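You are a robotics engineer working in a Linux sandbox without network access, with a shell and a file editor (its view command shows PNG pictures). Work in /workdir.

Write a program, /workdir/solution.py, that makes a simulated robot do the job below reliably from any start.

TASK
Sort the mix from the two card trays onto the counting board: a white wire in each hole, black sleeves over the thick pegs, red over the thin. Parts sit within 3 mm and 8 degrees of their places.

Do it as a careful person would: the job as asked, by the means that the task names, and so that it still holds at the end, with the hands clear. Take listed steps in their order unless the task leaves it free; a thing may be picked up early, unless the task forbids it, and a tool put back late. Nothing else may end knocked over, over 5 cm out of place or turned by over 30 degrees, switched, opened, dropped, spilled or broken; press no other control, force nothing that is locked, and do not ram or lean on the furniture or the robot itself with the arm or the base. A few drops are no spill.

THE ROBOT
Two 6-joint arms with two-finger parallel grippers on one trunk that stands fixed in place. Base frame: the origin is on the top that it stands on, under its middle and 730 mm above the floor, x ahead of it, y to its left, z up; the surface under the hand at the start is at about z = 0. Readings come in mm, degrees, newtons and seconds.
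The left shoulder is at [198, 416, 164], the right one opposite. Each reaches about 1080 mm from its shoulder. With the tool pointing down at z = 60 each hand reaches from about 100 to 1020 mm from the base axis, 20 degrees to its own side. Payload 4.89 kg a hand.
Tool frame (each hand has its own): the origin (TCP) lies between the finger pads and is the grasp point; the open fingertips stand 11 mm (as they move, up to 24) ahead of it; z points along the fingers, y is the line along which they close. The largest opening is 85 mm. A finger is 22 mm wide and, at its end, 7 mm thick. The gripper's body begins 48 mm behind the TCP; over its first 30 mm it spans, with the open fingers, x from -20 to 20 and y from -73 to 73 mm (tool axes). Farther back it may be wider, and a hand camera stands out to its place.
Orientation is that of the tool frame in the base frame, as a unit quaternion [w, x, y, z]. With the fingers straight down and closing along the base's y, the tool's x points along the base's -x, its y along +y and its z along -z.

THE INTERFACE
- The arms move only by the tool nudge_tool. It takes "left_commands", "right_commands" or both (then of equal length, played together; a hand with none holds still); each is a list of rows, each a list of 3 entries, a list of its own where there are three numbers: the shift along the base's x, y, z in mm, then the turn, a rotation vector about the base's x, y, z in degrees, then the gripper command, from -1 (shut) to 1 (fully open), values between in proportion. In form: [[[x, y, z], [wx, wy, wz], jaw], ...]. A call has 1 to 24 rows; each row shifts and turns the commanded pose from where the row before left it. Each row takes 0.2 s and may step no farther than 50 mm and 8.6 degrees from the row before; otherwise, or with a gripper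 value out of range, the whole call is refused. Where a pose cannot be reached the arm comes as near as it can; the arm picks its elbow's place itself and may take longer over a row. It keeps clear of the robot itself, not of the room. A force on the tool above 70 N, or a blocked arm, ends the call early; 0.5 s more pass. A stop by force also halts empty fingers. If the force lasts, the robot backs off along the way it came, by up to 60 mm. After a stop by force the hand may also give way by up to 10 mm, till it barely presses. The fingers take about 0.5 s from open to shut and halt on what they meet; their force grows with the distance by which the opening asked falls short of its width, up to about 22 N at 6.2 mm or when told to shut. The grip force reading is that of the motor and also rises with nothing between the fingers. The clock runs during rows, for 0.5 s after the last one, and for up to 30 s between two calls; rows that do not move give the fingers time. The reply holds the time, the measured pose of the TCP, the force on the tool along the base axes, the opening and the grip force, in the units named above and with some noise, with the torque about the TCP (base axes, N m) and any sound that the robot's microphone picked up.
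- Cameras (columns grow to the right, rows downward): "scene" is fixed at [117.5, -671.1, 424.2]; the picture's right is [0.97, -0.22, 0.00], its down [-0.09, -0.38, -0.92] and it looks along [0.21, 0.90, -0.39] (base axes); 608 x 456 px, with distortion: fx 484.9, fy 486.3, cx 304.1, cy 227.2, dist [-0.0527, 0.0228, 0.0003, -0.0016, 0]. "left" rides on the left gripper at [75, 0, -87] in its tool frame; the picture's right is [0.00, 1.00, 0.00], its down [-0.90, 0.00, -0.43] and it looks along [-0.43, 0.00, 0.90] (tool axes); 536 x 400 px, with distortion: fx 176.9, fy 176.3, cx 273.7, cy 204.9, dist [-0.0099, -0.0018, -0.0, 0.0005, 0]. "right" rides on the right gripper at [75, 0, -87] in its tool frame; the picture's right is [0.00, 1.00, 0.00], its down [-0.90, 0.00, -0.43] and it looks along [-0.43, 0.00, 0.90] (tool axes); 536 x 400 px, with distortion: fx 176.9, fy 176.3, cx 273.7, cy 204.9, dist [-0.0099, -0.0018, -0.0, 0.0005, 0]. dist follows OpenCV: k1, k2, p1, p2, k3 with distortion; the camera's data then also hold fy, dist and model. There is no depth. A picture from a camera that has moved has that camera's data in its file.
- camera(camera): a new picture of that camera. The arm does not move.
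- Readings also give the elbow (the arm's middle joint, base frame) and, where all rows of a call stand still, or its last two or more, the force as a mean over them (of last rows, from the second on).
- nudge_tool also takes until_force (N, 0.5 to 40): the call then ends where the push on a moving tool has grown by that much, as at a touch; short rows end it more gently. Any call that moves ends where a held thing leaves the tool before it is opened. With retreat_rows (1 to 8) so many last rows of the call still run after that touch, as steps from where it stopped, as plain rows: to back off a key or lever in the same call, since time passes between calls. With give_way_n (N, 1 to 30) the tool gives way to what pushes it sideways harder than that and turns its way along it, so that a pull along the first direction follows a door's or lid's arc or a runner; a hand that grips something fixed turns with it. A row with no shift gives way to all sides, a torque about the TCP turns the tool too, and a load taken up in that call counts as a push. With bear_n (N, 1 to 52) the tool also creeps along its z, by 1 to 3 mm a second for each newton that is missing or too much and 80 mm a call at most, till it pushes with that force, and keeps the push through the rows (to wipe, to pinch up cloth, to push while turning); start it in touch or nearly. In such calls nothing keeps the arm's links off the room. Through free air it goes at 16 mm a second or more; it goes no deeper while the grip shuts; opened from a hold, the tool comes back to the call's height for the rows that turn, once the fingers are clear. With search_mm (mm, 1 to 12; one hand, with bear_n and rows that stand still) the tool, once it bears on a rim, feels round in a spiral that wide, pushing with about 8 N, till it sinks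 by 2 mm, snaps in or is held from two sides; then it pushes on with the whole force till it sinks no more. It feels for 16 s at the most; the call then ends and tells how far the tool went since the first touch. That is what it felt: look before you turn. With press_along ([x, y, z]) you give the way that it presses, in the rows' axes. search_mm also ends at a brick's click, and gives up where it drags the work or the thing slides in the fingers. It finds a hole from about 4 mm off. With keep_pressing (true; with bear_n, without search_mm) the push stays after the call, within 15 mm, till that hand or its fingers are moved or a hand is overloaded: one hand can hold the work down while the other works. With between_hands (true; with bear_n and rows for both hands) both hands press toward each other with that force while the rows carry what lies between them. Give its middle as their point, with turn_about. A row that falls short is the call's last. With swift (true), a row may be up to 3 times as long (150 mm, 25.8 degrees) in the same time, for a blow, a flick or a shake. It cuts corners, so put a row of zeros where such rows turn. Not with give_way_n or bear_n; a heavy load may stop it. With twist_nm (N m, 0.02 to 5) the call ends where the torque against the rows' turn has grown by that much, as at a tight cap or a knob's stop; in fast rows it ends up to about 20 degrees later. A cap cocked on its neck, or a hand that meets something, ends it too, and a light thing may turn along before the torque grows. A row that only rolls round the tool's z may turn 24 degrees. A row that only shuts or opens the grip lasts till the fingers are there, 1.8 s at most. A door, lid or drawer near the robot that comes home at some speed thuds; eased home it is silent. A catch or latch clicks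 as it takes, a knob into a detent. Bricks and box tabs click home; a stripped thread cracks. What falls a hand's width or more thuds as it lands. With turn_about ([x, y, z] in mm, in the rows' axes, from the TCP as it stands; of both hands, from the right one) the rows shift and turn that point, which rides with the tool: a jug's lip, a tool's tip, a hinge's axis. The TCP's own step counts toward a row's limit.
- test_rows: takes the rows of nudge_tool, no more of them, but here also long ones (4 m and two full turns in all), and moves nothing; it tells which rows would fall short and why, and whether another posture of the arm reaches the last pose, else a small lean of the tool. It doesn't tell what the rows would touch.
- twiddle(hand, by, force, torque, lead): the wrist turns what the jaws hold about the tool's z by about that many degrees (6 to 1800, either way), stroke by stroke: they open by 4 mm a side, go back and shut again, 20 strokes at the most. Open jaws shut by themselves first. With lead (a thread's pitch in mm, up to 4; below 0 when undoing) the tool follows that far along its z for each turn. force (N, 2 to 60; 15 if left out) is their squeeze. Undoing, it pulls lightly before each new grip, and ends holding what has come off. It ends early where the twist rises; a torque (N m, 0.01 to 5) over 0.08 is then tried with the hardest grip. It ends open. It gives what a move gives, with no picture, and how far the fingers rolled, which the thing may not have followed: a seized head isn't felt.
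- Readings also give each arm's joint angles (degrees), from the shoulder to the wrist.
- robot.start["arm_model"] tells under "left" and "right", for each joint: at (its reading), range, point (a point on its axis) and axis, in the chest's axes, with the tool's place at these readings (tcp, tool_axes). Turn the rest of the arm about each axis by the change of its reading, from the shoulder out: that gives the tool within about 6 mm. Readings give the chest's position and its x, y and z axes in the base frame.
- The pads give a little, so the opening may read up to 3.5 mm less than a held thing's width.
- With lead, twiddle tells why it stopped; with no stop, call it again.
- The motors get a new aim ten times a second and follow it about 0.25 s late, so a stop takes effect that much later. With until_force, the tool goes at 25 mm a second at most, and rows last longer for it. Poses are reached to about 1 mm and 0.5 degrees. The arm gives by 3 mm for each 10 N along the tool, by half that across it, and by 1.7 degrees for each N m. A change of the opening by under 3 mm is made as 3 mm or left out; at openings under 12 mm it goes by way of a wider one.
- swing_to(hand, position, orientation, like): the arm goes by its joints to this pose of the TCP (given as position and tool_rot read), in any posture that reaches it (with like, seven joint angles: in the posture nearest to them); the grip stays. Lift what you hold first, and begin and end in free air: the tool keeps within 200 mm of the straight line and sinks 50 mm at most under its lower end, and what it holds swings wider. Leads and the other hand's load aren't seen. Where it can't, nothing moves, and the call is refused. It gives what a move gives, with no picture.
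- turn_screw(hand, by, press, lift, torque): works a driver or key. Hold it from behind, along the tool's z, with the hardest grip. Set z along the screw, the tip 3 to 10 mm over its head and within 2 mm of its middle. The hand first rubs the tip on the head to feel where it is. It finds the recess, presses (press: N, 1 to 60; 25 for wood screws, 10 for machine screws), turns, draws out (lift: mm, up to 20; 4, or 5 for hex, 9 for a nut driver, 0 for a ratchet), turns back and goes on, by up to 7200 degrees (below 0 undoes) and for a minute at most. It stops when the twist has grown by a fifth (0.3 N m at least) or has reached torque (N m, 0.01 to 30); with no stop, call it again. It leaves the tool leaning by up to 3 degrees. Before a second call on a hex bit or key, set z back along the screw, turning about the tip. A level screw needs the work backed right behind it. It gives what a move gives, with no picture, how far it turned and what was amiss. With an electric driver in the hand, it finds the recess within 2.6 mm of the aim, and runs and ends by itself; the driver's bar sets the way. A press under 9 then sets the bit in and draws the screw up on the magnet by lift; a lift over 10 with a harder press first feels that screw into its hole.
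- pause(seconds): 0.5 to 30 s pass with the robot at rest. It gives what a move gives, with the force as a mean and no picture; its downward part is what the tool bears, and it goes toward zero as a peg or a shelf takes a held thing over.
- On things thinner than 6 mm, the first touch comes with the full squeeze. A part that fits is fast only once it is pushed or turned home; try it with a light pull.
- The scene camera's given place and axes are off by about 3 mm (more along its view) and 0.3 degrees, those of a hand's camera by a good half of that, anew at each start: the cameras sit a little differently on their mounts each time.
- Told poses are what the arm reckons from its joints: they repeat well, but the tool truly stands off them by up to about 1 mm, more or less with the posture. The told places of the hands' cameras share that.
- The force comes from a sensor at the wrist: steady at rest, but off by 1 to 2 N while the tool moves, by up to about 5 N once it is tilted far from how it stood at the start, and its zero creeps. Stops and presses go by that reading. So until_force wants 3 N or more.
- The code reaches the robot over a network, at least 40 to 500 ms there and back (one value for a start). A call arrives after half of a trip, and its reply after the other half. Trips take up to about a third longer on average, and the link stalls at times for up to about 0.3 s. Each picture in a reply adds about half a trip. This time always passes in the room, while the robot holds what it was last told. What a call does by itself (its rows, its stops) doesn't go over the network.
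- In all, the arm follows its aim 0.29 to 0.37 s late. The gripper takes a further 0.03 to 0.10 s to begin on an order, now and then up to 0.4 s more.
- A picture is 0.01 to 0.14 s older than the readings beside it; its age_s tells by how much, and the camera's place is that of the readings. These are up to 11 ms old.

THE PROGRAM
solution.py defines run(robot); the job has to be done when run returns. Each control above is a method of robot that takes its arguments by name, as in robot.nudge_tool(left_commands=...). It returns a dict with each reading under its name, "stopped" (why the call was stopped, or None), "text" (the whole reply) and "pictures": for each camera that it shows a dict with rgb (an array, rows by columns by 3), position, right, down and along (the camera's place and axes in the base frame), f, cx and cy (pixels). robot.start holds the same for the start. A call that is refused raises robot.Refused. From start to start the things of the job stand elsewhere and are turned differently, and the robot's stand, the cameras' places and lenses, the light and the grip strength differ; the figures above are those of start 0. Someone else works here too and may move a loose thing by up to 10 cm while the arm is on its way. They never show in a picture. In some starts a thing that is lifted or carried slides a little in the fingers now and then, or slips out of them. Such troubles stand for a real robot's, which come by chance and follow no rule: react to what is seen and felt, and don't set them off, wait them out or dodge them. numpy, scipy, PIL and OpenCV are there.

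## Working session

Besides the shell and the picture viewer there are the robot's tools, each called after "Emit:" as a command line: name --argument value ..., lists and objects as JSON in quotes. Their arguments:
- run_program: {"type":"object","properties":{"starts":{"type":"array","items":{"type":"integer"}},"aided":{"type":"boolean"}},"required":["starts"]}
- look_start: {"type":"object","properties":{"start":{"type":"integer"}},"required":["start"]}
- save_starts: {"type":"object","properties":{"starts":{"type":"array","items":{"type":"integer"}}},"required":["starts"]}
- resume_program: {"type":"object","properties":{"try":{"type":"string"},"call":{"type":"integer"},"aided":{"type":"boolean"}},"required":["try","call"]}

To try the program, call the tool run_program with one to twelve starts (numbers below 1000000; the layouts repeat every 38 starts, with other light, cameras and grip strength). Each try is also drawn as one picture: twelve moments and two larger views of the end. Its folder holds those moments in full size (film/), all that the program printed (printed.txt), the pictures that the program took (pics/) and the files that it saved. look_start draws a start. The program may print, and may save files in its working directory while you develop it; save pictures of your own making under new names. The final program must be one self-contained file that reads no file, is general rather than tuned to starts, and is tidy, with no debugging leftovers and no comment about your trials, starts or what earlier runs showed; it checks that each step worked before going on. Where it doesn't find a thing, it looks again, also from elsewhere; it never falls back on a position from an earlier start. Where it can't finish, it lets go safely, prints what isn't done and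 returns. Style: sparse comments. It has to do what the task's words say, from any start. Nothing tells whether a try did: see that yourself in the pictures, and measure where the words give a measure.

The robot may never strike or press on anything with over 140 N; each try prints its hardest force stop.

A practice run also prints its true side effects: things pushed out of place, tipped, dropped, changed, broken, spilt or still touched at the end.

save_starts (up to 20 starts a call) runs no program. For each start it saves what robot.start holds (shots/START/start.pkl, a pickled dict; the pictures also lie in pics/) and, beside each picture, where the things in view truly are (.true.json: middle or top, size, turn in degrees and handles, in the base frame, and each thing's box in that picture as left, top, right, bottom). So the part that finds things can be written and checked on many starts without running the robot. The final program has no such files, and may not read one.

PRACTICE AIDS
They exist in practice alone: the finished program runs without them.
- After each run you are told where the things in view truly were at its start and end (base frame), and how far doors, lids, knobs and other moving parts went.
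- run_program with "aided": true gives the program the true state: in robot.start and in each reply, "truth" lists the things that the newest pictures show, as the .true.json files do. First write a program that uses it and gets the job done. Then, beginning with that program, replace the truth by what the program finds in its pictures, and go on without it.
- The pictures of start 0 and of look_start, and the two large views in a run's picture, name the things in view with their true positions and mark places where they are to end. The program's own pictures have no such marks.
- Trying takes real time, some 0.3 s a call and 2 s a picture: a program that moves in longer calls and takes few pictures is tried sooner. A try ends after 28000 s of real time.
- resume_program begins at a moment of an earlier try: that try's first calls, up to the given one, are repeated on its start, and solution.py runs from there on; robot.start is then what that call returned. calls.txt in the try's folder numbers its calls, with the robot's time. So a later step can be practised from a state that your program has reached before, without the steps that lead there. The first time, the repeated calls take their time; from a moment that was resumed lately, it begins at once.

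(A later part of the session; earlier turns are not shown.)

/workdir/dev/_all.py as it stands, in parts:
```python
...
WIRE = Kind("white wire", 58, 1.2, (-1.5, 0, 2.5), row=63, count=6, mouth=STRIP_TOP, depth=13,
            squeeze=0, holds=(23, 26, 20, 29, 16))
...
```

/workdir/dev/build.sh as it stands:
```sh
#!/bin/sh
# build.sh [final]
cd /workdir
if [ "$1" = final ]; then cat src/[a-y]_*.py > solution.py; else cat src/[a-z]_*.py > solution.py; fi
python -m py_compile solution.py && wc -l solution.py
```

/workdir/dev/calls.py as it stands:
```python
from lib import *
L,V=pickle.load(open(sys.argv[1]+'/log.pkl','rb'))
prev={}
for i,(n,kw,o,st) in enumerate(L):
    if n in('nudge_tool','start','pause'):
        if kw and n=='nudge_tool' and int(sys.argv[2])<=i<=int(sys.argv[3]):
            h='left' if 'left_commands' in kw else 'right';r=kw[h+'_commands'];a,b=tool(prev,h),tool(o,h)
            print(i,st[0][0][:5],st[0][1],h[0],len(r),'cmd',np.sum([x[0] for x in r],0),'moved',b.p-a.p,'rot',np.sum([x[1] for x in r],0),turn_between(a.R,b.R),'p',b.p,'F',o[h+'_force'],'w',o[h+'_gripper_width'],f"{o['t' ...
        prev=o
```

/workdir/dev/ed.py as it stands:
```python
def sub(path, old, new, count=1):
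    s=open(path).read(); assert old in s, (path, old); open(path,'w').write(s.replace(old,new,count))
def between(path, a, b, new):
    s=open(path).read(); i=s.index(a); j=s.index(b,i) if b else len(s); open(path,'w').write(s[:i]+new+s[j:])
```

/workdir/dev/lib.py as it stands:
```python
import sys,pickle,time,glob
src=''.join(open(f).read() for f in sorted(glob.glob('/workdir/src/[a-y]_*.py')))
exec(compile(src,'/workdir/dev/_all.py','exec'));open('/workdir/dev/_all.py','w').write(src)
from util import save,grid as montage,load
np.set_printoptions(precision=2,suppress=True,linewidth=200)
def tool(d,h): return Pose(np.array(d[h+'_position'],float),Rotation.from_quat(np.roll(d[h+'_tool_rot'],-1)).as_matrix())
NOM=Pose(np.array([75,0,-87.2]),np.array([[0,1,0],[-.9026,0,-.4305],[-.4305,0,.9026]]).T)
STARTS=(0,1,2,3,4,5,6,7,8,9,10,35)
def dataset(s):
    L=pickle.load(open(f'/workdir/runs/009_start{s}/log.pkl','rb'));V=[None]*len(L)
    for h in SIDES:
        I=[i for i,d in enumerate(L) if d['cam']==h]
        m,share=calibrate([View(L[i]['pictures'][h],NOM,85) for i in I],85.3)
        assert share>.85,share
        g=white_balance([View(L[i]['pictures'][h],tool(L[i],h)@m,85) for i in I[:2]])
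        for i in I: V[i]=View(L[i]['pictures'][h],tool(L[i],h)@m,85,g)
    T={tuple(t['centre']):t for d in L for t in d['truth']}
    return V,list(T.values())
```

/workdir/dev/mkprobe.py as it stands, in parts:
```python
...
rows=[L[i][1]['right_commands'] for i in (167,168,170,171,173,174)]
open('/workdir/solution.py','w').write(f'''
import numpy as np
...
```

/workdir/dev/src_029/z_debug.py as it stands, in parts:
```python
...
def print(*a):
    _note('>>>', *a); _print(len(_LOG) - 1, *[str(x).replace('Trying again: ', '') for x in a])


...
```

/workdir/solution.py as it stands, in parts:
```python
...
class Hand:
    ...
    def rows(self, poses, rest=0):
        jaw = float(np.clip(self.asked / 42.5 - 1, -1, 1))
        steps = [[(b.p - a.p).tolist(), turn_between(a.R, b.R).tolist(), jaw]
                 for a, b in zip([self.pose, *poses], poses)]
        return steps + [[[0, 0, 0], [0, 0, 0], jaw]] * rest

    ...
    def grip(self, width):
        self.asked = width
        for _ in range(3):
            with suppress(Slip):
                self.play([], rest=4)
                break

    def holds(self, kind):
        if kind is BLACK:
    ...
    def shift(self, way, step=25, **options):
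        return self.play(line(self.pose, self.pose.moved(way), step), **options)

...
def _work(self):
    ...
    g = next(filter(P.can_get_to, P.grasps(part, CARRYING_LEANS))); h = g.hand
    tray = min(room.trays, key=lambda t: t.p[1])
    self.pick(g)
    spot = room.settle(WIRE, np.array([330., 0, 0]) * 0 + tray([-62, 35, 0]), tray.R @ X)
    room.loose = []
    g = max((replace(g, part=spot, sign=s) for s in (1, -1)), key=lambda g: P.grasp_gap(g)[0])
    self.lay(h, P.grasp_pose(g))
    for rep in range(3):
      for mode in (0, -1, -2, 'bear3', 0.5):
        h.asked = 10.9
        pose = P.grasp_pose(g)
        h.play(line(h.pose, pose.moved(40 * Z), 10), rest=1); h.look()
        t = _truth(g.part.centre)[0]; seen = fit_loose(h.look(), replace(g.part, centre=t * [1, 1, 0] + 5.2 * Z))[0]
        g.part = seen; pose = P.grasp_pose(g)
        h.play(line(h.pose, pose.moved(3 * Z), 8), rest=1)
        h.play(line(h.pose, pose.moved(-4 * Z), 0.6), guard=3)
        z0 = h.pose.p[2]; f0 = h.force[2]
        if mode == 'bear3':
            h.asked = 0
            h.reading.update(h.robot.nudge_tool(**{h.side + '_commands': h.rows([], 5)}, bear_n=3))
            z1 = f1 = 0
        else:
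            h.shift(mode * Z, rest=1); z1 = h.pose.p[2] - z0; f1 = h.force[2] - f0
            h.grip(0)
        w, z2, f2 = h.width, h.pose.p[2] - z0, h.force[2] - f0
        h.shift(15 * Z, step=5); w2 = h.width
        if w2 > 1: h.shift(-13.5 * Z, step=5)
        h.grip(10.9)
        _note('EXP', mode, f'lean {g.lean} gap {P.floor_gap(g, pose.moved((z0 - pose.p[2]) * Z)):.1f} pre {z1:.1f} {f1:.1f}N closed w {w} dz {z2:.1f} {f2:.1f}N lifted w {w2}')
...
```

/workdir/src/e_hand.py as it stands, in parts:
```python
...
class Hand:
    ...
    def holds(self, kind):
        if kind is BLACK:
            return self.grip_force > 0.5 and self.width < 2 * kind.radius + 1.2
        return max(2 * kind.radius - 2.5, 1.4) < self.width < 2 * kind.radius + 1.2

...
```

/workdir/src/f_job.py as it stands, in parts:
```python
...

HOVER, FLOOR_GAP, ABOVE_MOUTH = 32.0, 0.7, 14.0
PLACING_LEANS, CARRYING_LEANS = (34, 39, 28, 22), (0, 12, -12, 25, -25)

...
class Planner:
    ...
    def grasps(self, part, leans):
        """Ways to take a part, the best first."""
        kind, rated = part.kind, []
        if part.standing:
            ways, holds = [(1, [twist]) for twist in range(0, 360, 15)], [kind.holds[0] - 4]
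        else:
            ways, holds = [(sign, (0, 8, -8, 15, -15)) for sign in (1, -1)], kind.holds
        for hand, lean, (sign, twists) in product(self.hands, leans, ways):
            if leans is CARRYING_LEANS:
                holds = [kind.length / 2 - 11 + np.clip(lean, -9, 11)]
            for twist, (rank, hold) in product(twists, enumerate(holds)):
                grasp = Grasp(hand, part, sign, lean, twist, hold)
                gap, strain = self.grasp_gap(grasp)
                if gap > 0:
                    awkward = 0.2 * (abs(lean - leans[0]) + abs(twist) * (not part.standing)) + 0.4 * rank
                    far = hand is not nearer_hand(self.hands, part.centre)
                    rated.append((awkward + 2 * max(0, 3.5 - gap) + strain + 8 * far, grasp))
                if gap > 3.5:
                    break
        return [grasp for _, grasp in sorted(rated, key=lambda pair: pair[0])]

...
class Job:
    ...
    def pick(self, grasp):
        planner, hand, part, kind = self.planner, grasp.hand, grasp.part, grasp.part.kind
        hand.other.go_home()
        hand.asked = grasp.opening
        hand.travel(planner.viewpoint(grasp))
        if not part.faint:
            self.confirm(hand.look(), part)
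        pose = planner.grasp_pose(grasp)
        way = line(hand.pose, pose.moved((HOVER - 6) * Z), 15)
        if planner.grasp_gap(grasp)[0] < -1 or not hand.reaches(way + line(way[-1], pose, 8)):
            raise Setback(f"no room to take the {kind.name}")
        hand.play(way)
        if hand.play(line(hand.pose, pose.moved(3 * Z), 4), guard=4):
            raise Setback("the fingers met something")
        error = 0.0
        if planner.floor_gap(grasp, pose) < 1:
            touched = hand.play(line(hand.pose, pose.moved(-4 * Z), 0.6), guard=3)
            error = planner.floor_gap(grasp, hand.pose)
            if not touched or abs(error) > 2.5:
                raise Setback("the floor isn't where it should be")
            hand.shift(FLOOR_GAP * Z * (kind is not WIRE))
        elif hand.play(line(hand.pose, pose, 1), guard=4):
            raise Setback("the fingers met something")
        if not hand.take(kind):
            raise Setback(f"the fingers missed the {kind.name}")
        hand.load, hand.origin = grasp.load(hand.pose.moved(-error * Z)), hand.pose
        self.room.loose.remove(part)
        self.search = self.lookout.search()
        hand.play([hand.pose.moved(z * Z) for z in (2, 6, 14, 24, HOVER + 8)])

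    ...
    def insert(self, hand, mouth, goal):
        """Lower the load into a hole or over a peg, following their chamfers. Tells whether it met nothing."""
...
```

```bash
cd /workdir; python3 - <<'E'
s=open('solution.py').read()
s=s.replace("        h.shift(15 * Z, step=5); w2 = h.width\n        if w2 > 1: h.shift(-13.5 * Z, step=5)\n","""        w2 = -1
        with suppress(Slip):
            h.shift(15 * Z, step=5); w2 = h.width
            if w2 > 1: h.shift(-13.5 * Z, step=5)
""").replace("for mode in (0, -1, -2, 'bear3', 0.5):","for mode in (0, -1, 'bear3', 0.6, -2):")
s=s.replace("""            h.reading.update(h.robot.nudge_tool(**{h.side + '_commands': h.rows([], 5)}, bear_n=3))""","""            h.reading.update(h.robot.nudge_tool(**{h.side + '_commands': h.rows([], 5)}, bear_n=3))""")
open('solution.py','w').write(s)
E
cd dev; python3 calls.py ../runs/032_start9104 44 48 | cut -c1-330;  python3 calls.py ../runs/032_start9102 65 69 | cut -c1-330
```

```text
44 _work 1819 r 6 cmd [ -0.15   0.22 -36.4 ] moved [ -0.1  -0.1 -36.6] rot [ 0.    0.   -0.18] [0. 0. 0.] p [280.6 -87.2  31.5] F [-0.5, 0.3, 0.5] w 10.8 2.5s 
45 _work 1820 r 12 cmd [-0.05  0.32 -6.8 ] moved [ 0.3  0.  -3.8] rot [ 0.    0.   -0.18] [ 0.    0.   -0.23] p [280.9 -87.2  27.7] F [-0.1, 0.5, 0.6] w 10.8 2.9s stopped in row 11 (right hand): the force on the tool change
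46 _work 1827 r 2 cmd [0. 0. 0.] moved [0. 0. 0.] rot [0. 0. 0.] [0. 0. 0.] p [280.9 -87.2  27.7] F [-0.4, 0.5, 0.7] w 10.8 1.2s 
47 _work 1828 r 4 cmd [0 0 0] moved [0.2 0.7 2. ] rot [0 0 0] [ 0.1  -0.13 -0.  ] p [281.1 -86.5  29.7] F [-1.2, 0.7, 4.8] w 0.0 1.8s 
48 _work 1830 r 3 cmd [ 0.  0. 15.] moved [-0.2 -0.2 11.9] rot [0. 0. 0.] [-0.1   0.13  0.  ] p [280.9 -86.7  41.6] F [-1.0, -0.9, -0.4] w 0.0 1.2s stopped in row 3 (right hand): the held thing left the tool;
65 _work 1819 r 6 cmd [  1.17   0.55 -37.  ] moved [  1.4   0.9 -37. ] rot [ 0.14 -0.1   0.07] [0. 0. 0.] p [249.6 -42.3  34.1] F [0.6, -1.0, -1.3] w 10.8 2.5s 
66 _work 1820 r 12 cmd [-0.23 -0.35 -7.  ] moved [-0.1 -0.1 -3.3] rot [ 0.14 -0.1   0.07] [0. 0. 0.] p [249.5 -42.4  30.8] F [0.7, -1.0, -0.8] w 10.8 2.3s stopped in row 8 (right hand): the force on the tool changed
67 _work 1827 r 2 cmd [ 0.  0. -2.] moved [-0.2 -0.1 -0.1] rot [0. 0. 0.] [ 0.34 -0.49  0.04] p [249.3 -42.5  30.7] F [-2.4, -2.6, 6.2] w 10.8 1.5s 
68 _work 1828 r 4 cmd [0 0 0] moved [0.7 0.5 0.2] rot [0 0 0] [0. 0. 0.] p [250.  -42.   30.9] F [-0.4, -1.7, 5.5] w 1.5 1.8s 
69 _work 1830 r 3 cmd [ 0.  0. 15.] moved [-0.6 -0.3 11.8] rot [0. 0. 0.] [0. 0. 0.] p [249.4 -42.3  42.7] F [0.3, -1.8, -2.1] w 0.0 1.1s stopped in row 3 (right hand): the held thing left the tool;
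```

Emit:
run_program --starts '[9102,9104,9105,9100]' --aided true

```text
start 9102: the program ran to its end; ended at 299 s after 189 calls; force stops 0; side effects: none; picture: runs/033_start9102/film.png
truly, at the start (base frame, mm): white wire offcut middle [289.0, 599.0, 13.0], turned 177.0 degrees; black rubber sleeve middle [354.0, 596.0, 10.0], turned -164.0 degrees; red plastic sleeve middle [351.0, 532.0, 8.0], turned -164.0 degrees; white wire offcut middle [281.0, 536.0, 13.0], turned -5.0 degrees; black rubber sleeve middle [343.0, 465.0, 10.0], turned -164.0 degrees; black rubber sleeve middle [219.0, 574.0, 10.0], turned -164.0 degrees; white wire offcut middle [280.0, 469.0, 13.0], turned 177.0 degrees; red plastic sleeve middle [213.0, 497.0, 8.0], turned -164.0 degrees; red plastic sleeve middle [247.0, -6.0, 8.0], turned 16.0 degrees; white wire offcut middle [313.0, -14.0, 13.0], turned 16.0 degrees; black rubber sleeve middle [378.0, -39.0, 10.0], turned 16.0 degrees; black rubber sleeve middle [243.0, -74.0, 10.0], turned 16.0 degrees; white wire offcut middle [311.0, -80.0, 13.0], turned 176.0 degrees; red plastic sleeve middle [375.0, -117.0, 8.0], turned 16.0 degrees; white wire offcut middle [305.0, -142.0, 13.0], turned -1.0 degrees; black rubber sleeve middle [240.0, -142.0, 10.0], turned 16.0 degrees
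truly, at the end (base frame, mm): white wire offcut middle [289.0, 599.0, 13.0], turned 177.0 degrees; black rubber sleeve middle [354.0, 596.0, 10.0], turned -164.0 degrees; red plastic sleeve middle [351.0, 532.0, 8.0], turned -164.0 degrees; white wire offcut middle [281.0, 536.0, 13.0], turned -5.0 degrees; black rubber sleeve middle [343.0, 465.0, 10.0], turned -164.0 degrees; black rubber sleeve middle [219.0, 574.0, 10.0], turned -164.0 degrees; white wire offcut middle [280.0, 469.0, 13.0], turned 177.0 degrees; red plastic sleeve middle [213.0, 497.0, 8.0], turned -164.0 degrees; red plastic sleeve middle [246.0, -7.0, 8.0], turned -17.0 degrees; white wire offcut middle [312.0, -15.0, 13.0], turned -180.0 degrees; black rubber sleeve middle [376.0, -44.0, 10.0], turned -17.0 degrees; black rubber sleeve middle [240.0, -76.0, 10.0], turned -17.0 degrees; white wire offcut middle [309.0, -81.0, 13.0], turned 177.0 degrees; red plastic sleeve middle [371.0, -123.0, 8.0], turned -17.0 degrees; white wire offcut middle [248.0, -39.0, 5.0], turned 80.0 degrees; black rubber sleeve middle [236.0, -145.0, 10.0], turned -17.0 degrees
189 Not done: 6 x white wire, 6 x black sleeve, 4 x red sleeve not in place.
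189 real 210 cpu 13

start 9104: the program ran to its end; ended at 288 s after 177 calls; force stops 0; side effects: none; picture: runs/033_start9104/film.png
truly, at the start (base frame, mm): white wire offcut middle [350.0, 601.0, 13.0], turned -161.0 degrees; black rubber sleeve middle [412.0, 622.0, 10.0], turned -143.0 degrees; red plastic sleeve middle [432.0, 561.0, 8.0], turned -143.0 degrees; white wire offcut middle [366.0, 539.0, 13.0], turned 16.0 degrees; black rubber sleeve middle [450.0, 495.0, 10.0], turned -143.0 degrees; black rubber sleeve middle [295.0, 553.0, 10.0], turned -143.0 degrees; white wire offcut middle [389.0, 477.0, 13.0], turned -162.0 degrees; red plastic sleeve middle [316.0, 478.0, 8.0], turned -142.0 degrees; red plastic sleeve middle [281.0, -54.0, 8.0], turned 8.0 degrees; white wire offcut middle [345.0, -71.0, 13.0], turned 8.0 degrees; black rubber sleeve middle [405.0, -105.0, 10.0], turned 8.0 degrees; black rubber sleeve middle [267.0, -121.0, 10.0], turned 8.0 degrees; white wire offcut middle [334.0, -136.0, 13.0], turned 168.0 degrees; red plastic sleeve middle [392.0, -182.0, 8.0], turned 8.0 degrees; white wire offcut middle [320.0, -196.0, 13.0], turned -9.0 degrees; black rubber sleeve middle [255.0, -188.0, 10.0], turned 8.0 degrees
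truly, at the end (base frame, mm): white wire offcut middle [350.0, 601.0, 13.0], turned -161.0 degrees; black rubber sleeve middle [412.0, 622.0, 10.0], turned -143.0 degrees; red plastic sleeve middle [432.0, 561.0, 8.0], turned -143.0 degrees; white wire offcut middle [366.0, 539.0, 13.0], turned 16.0 degrees; black rubber sleeve middle [450.0, 495.0, 10.0], turned -143.0 degrees; black rubber sleeve middle [295.0, 553.0, 10.0], turned -143.0 degrees; white wire offcut middle [389.0, 477.0, 13.0], turned -162.0 degrees; red plastic sleeve middle [316.0, 478.0, 8.0], turned -142.0 degrees; red plastic sleeve middle [284.0, -49.0, 8.0], turned -12.0 degrees; black rubber sleeve middle [408.0, -102.0, 10.0], turned -12.0 degrees; black rubber sleeve middle [269.0, -115.0, 10.0], turned -12.0 degrees; black rubber sleeve middle [256.0, -182.0, 10.0], turned -12.0 degrees; card tray middle [368.0, 538.0, 10.0], turned -73.0 degrees; card tray middle [335.0, -128.0, 10.0], turned -102.0 degrees
177 Not done: 6 x white wire, 6 x black sleeve, 4 x red sleeve not in place.
177 real 197 cpu 12

start 9105: the program ran to its end; ended at 58 s after 32 calls; force stops 0; side effects: none; picture: runs/033_start9105/film.png
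truly, at the start (base frame, mm): white wire offcut middle [328.0, 556.0, 13.0], turned -158.0 degrees; black rubber sleeve middle [388.0, 581.0, 10.0], turned -139.0 degrees; red plastic sleeve middle [412.0, 521.0, 8.0], turned -139.0 degrees; white wire offcut middle [347.0, 495.0, 13.0], turned 19.0 degrees; black rubber sleeve middle [433.0, 457.0, 10.0], turned -139.0 degrees; black rubber sleeve middle [275.0, 505.0, 10.0], turned -139.0 degrees; white wire offcut middle [373.0, 435.0, 13.0], turned -159.0 degrees; red plastic sleeve middle [301.0, 431.0, 8.0], turned -139.0 degrees; red plastic sleeve middle [275.0, -18.0, 8.0], turned -7.0 degrees; white wire offcut middle [333.0, -50.0, 13.0], turned -7.0 degrees; black rubber sleeve middle [383.0, -98.0, 10.0], turned -7.0 degrees; black rubber sleeve middle [245.0, -78.0, 10.0], turned -7.0 degrees; white wire offcut middle [306.0, -110.0, 13.0], turned 153.0 degrees; red plastic sleeve middle [350.0, -169.0, 8.0], turned -7.0 degrees; white wire offcut middle [276.0, -165.0, 13.0], turned -24.0 degrees; black rubber sleeve middle [216.0, -140.0, 10.0], turned -7.0 degrees
truly, at the end (base frame, mm): white wire offcut middle [328.0, 556.0, 13.0], turned -158.0 degrees; black rubber sleeve middle [388.0, 581.0, 10.0], turned -139.0 degrees; red plastic sleeve middle [412.0, 521.0, 8.0], turned -139.0 degrees; white wire offcut middle [347.0, 495.0, 13.0], turned 19.0 degrees; black rubber sleeve middle [433.0, 457.0, 10.0], turned -139.0 degrees; black rubber sleeve middle [275.0, 505.0, 10.0], turned -139.0 degrees; white wire offcut middle [373.0, 435.0, 13.0], turned -159.0 degrees; red plastic sleeve middle [301.0, 431.0, 8.0], turned -139.0 degrees; red plastic sleeve middle [275.0, -17.0, 8.0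], turned -7.0 degrees; white wire offcut middle [333.0, -50.0, 13.0], turned -7.0 degrees; black rubber sleeve middle [383.0, -98.0, 10.0], turned -7.0 degrees; black rubber sleeve middle [245.0, -78.0, 10.0], turned -7.0 degrees; white wire offcut middle [306.0, -110.0, 13.0], turned 153.0 degrees; red plastic sleeve middle [350.0, -169.0, 8.0], turned -7.0 degrees; white wire offcut middle [276.0, -164.0, 13.0], turned -24.0 degrees; black rubber sleeve middle [216.0, -140.0, 10.0], turned 139.0 degrees
31 Giving up: the fingers met something.
32 Not done: 6 x white wire, 6 x black sleeve, 4 x red sleeve not in place.
32 real 42 cpu 12

start 9100: the program ran to its end; ended at 59 s after 33 calls; force stops 0; side effects: none; picture: runs/033_start9100/film.png
truly, at the start (base frame, mm): white wire offcut middle [329.0, 607.0, 13.0], turned 167.0 degrees; black rubber sleeve middle [392.0, 592.0, 10.0], turned -174.0 degrees; red plastic sleeve middle [378.0, 530.0, 8.0], turned -174.0 degrees; white wire offcut middle [310.0, 546.0, 13.0], turned -16.0 degrees; black rubber sleeve middle [359.0, 465.0, 10.0], turned -174.0 degrees; black rubber sleeve middle [257.0, 595.0, 10.0], turned -174.0 degrees; white wire offcut middle [297.0, 481.0, 13.0], turned 166.0 degrees; red plastic sleeve middle [236.0, 520.0, 8.0], turned -174.0 degrees; red plastic sleeve middle [269.0, -62.0, 8.0], turned 22.0 degrees; white wire offcut middle [335.0, -62.0, 13.0], turned 23.0 degrees; black rubber sleeve middle [403.0, -80.0, 10.0], turned 22.0 degrees; black rubber sleeve middle [272.0, -130.0, 10.0], turned 22.0 degrees; white wire offcut middle [341.0, -128.0, 13.0], turned -177.0 degrees; red plastic sleeve middle [408.0, -158.0, 8.0], turned 23.0 degrees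; white wire offcut middle [342.0, -190.0, 13.0], turned 5.0 degrees; black rubber sleeve middle [278.0, -198.0, 10.0], turned 22.0 degrees
truly, at the end (base frame, mm): white wire offcut middle [329.0, 607.0, 13.0], turned 167.0 degrees; black rubber sleeve middle [392.0, 592.0, 10.0], turned -174.0 degrees; red plastic sleeve middle [378.0, 530.0, 8.0], turned -174.0 degrees; white wire offcut middle [310.0, 546.0, 13.0], turned -16.0 degrees; black rubber sleeve middle [359.0, 465.0, 10.0], turned -174.0 degrees; black rubber sleeve middle [257.0, 595.0, 10.0], turned -174.0 degrees; white wire offcut middle [297.0, 481.0, 13.0], turned 166.0 degrees; red plastic sleeve middle [236.0, 520.0, 8.0], turned -174.0 degrees; red plastic sleeve middle [269.0, -62.0, 8.0], turned 22.0 degrees; black rubber sleeve middle [403.0, -80.0, 10.0], turned 23.0 degrees; black rubber sleeve middle [272.0, -130.0, 10.0], turned 23.0 degrees; black rubber sleeve middle [278.0, -198.0, 10.0], turned 162.0 degrees; card tray middle [311.0, 543.0, 10.0], turned -105.0 degrees; card tray middle [339.0, -124.0, 10.0], turned -86.0 degrees
32 Giving up: the fingers met something.
33 Not done: 6 x white wire, 6 x black sleeve, 4 x red sleeve not in place.
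33 real 43 cpu 11
```

```bash
cd /workdir/runs; for r in 033_*; do echo == $r; grep "EXP\|>>>" $r/notes.txt | cut -c1-200 | sed 's/^[^]]*] EXP//' | sort -s -k1,1; done
```

```text
== 033_start9100
[32 55s] >>> Giving up: the fingers met something.
[33 59s] >>> Not done: 6 x white wire, 6 x black sleeve, 4 x red sleeve not in place.
[33 59s] >>> real 43 cpu 11
== 033_start9102
 -1 lean 25 gap 0.5 pre 0.0 3.2N closed w 2.5 dz -0.2 2.1N lifted w 2.5
 -1 lean 25 gap 0.4 pre 0.0 2.9N closed w 2.5 dz -0.2 2.6N lifted w 2.5
 -1 lean 25 gap 0.3 pre 0.0 2.9N closed w 2.5 dz -0.2 2.2N lifted w 2.5
 -2 lean 25 gap 0.5 pre -0.1 5.7N closed w 2.5 dz -0.3 6.0N lifted w 2.5
 -2 lean 25 gap 0.3 pre -0.1 6.0N closed w 2.5 dz -0.3 5.2N lifted w 2.5
 -2 lean 25 gap 0.4 pre -0.1 5.5N closed w 2.0 dz -0.1 6.3N lifted w 2.0
 0 lean 25 gap 0.4 pre 0.0 -0.3N closed w 2.0 dz 0.1 -0.4N lifted w 2.0
 0 lean 25 gap 0.5 pre 0.0 -0.7N closed w 2.0 dz 0.0 -0.8N lifted w 2.0
 0 lean 25 gap 0.6 pre 0.0 -0.2N closed w 2.5 dz 0.0 -0.4N lifted w 2.5
 0.6 lean 25 gap 0.3 pre 0.0 -0.2N closed w 0.0 dz 2.0 1.7N lifted w -1
 0.6 lean 25 gap 0.4 pre 0.0 -0.1N closed w 1.5 dz 0.9 -0.7N lifted w 1.5
 0.6 lean 25 gap 0.4 pre 0.0 -0.2N closed w 2.5 dz 1.0 -0.7N lifted w 2.5
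 bear3 lean 25 gap 0.5 pre 0.0 0.0N closed w 2.0 dz 0.1 3.2N lifted w 2.0
 bear3 lean 25 gap 0.3 pre 0.0 0.0N closed w 2.5 dz -0.2 3.0N lifted w 2.5
 bear3 lean 25 gap 0.3 pre 0.0 0.0N closed w 2.5 dz -0.3 3.2N lifted w 2.5
[189 299s] >>> Not done: 6 x white wire, 6 x black sleeve, 4 x red sleeve not in place.
[189 299s] >>> real 210 cpu 13
== 033_start9104
 -1 lean 0 gap 0.0 pre -0.1 2.4N closed w 2.4 dz -0.3 1.5N lifted w 2.4
 -1 lean 0 gap -0.1 pre 0.0 3.1N closed w 1.6 dz 0.2 2.9N lifted w -1
 -1 lean 0 gap 0.0 pre 0.0 2.2N closed w 1.6 dz 0.3 2.6N lifted w -1
 -2 lean 0 gap 0.0 pre 0.0 5.2N closed w 2.4 dz -0.2 4.4N lifted w 2.4
 -2 lean 0 gap -0.1 pre 0.0 5.2N closed w 2.0 dz -0.2 4.8N lifted w -1
 -2 lean 0 gap 0.0 pre -0.2 4.7N closed w 2.4 dz -0.4 5.2N lifted w 2.4
 0 lean 0 gap -0.3 pre 0.0 -0.3N closed w 0.0 dz 2.0 4.0N lifted w -1
 0 lean 0 gap -0.1 pre 0.0 0.2N closed w 2.4 dz 0.0 -0.1N lifted w 2.4
 0 lean 0 gap -0.1 pre 0.0 0.2N closed w 0.0 dz 1.8 4.6N lifted w 0.0
 0.6 lean 0 gap 0.0 pre 0.8 -0.2N closed w 0.0 dz 1.6 2.2N lifted w -1
 0.6 lean 0 gap -0.1 pre 0.0 0.2N closed w 0.0 dz 1.8 2.8N lifted w -1
 0.6 lean 0 gap -0.1 pre 0.0 -0.2N closed w 0.0 dz 2.0 1.7N lifted w -1
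 bear3 lean 0 gap -0.1 pre 0.0 0.0N closed w 1.6 dz 0.2 2.8N lifted w -1
 bear3 lean 0 gap -0.2 pre 0.0 0.0N closed w 0.0 dz 1.9 2.8N lifted w -1
 bear3 lean 0 gap -0.1 pre 0.0 0.0N closed w 0.0 dz 1.6 2.4N lifted w -1
[177 288s] >>> Not done: 6 x white wire, 6 x black sleeve, 4 x red sleeve not in place.
[177 288s] >>> real 197 cpu 12
== 033_start9105
[31 52s] >>> Giving up: the fingers met something.
[32 58s] >>> Not done: 6 x white wire, 6 x black sleeve, 4 x red sleeve not in place.
[32 58s] >>> real 42 cpu 12
```

```bash
cd /workdir/dev; for s in 9105 9100; do grep PICK ../runs/033_start$s/notes.txt; python3 calls.py ../runs/033_start$s 27 32 | cut -c1-330; done
```

```text
[31 52s] PICK r white [ 308. -111.   13.] az 157 lean 0 hold 18.0 w 11.3/0.1  along 1.8 side 0.0
27 pick 1437 r 22 cmd [ -72.55    2.71 -194.8 ] moved [ -72.8    2.5 -195. ] rot [ -0.31   0.22 156.79] [ -0.31   0.06 156.34] p [ 290.9 -103.8   65.2] F [0.6, 0.3, 1.2] w 11.3 8.7s 
30 pick 1444 r 2 cmd [16.8  -6.91 -5.8 ] moved [16.6 -6.5 -5.3] rot [0.   0.   0.44] [0.02 0.11 0.47] p [ 307.5 -110.3   59.9] F [0.3, 0.3, -0.1] w 11.3 1.6s 
31 pick 1445 r 6 cmd [  0.2   -0.41 -23.5 ] moved [  0.5  -1.4 -23.8] rot [-0.02 -0.11 -0.04] [-0.02 -0.11 -0.  ] p [ 308.  -111.7   36.1] F [0.1, 0.1, 0.3] w 11.3 2.4s stopped in row 6 (right hand): the force on the tool changed
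32 finis 1626 r 23 cmd [ -18.  -138.3  383.9] moved [ -19.  -137.8  384. ] rot [  -0.      0.   -157.16] [  -0.22   -0.28 -157.04] p [ 289.  -249.5  420.1] F [0.5, 0.5, 0.3] w 11.3 5.5s 
[32 55s] PICK r white [ 342. -189.   13.] az 8 lean 0 hold 18.0 w 10.2/0.1  along -0.4 side -0.5
27 pick 1435 l 5 cmd [-24.2  -2.  160.5] moved [-23.8  -2.2 160.4] rot [ 0.  0. -0.] [ 0.11 -0.11  0.  ] p [345.4 539.8 419.9] F [0.3, 0.3, -0.3] w 10.2 4.7s 
28 pick 1437 r 14 cmd [  70.69   59.39 -354.6 ] moved [  70.7   59.5 -354.1] rot [ 0.   -0.    7.48] [0.   0.   7.57] p [ 360.9 -190.    65.9] F [-0.1, -0.2, 0.3] w 10.2 3.9s 
31 pick 1444 r 2 cmd [-17.97  -2.2   -6.5 ] moved [-18.3  -2.4  -6.5] rot [0.   0.   0.05] [0. 0. 0.] p [ 342.6 -192.4   59.4] F [0.1, 0.6, -0.5] w 10.2 1.5s 
32 pick 1445 r 6 cmd [  0.33   0.2  -23.  ] moved [  0.6   0.3 -21.4] rot [0.   0.   0.05] [0.11 0.01 0.11] p [ 343.2 -192.1   38. ] F [0.1, 0.2, 0.6] w 10.2 2.2s stopped in row 6 (right hand): the force on the tool changed
```

```bash
cd /workdir; cat > dev/e1.py <<'E'
import sys; sys.path.insert(0,'../dev')
from ed import *
sub('f_job.py','(0, 12, -12, 25, -25)','(25, -25, 12, -12, 0)')
sub('f_job.py','awkward = 0.2 * (abs(lean - leans[0]) +','awkward = 0.2 * (abs(abs(lean) - leans[0]) +')
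sub('f_job.py','hand.shift(FLOOR_GAP * Z * (kind is not WIRE))','hand.shift((-WIRE_PRESS if kind is WIRE else FLOOR_GAP) * Z)')
sub('f_job.py','HOVER, FLOOR_GAP, ABOVE_MOUTH = 32.0, 0.7, 14.0','HOVER, FLOOR_GAP, WIRE_PRESS, ABOVE_MOUTH = 32.0, 0.7, 1.4, 14.0')
sub('e_hand.py','2 * kind.radius - 2.5, 1.4)','2 * kind.radius - 2.5, 1.8)')
E
cd src; python3 ../dev/e1.py; cd ../dev; (python3 t9.py "range(0,19)" > /tmp/a.txt 2>&1 & python3 t9.py "range(19,38)" > /tmp/b.txt 2>&1; wait); cat /tmp/a.txt /tmp/b.txt
```

```text
Still running in the background as job /tmp/bash_jobs.1000/d6d1e3bda614 (pid 8824).
```

```bash
cat /tmp/a.txt /tmp/b.txt; cd /workdir; dev/build.sh; python3 -c "
print([38*k+l for k,l in zip(range(500,512),[24,25,26,27,28,29,30,31,32,33,6,35])])"
```

```text
0 2  47
1 2  45
2 2  50
3 2  45
4 2  43
5 2  42
6 2 b[118, -118]r-12=>[94, -171](6s) 63
7 2  46
8 2  49
9 2  48
10 2  46
11 2  47
12 2  50
13 2  45
14 2  48
15 2  54
16 2  45
17 2  51
18 2  43
19 2  52
20 2  41
21 2  45
22 2  50
23 2  46
24 2  43
25 2  51
26 2  49
27 2  42
28 2  47
29 2  51
30 2  49
31 2  48
32 2  44
33 2  47
34 2  47
35 2 b[138, -83]r-12=>[100, -128](5s) 59
36 2  47
37 2  43
1798 solution.py
[19024, 19063, 19102, 19141, 19180, 19219, 19258, 19297, 19336, 19375, 19386, 19453]
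```

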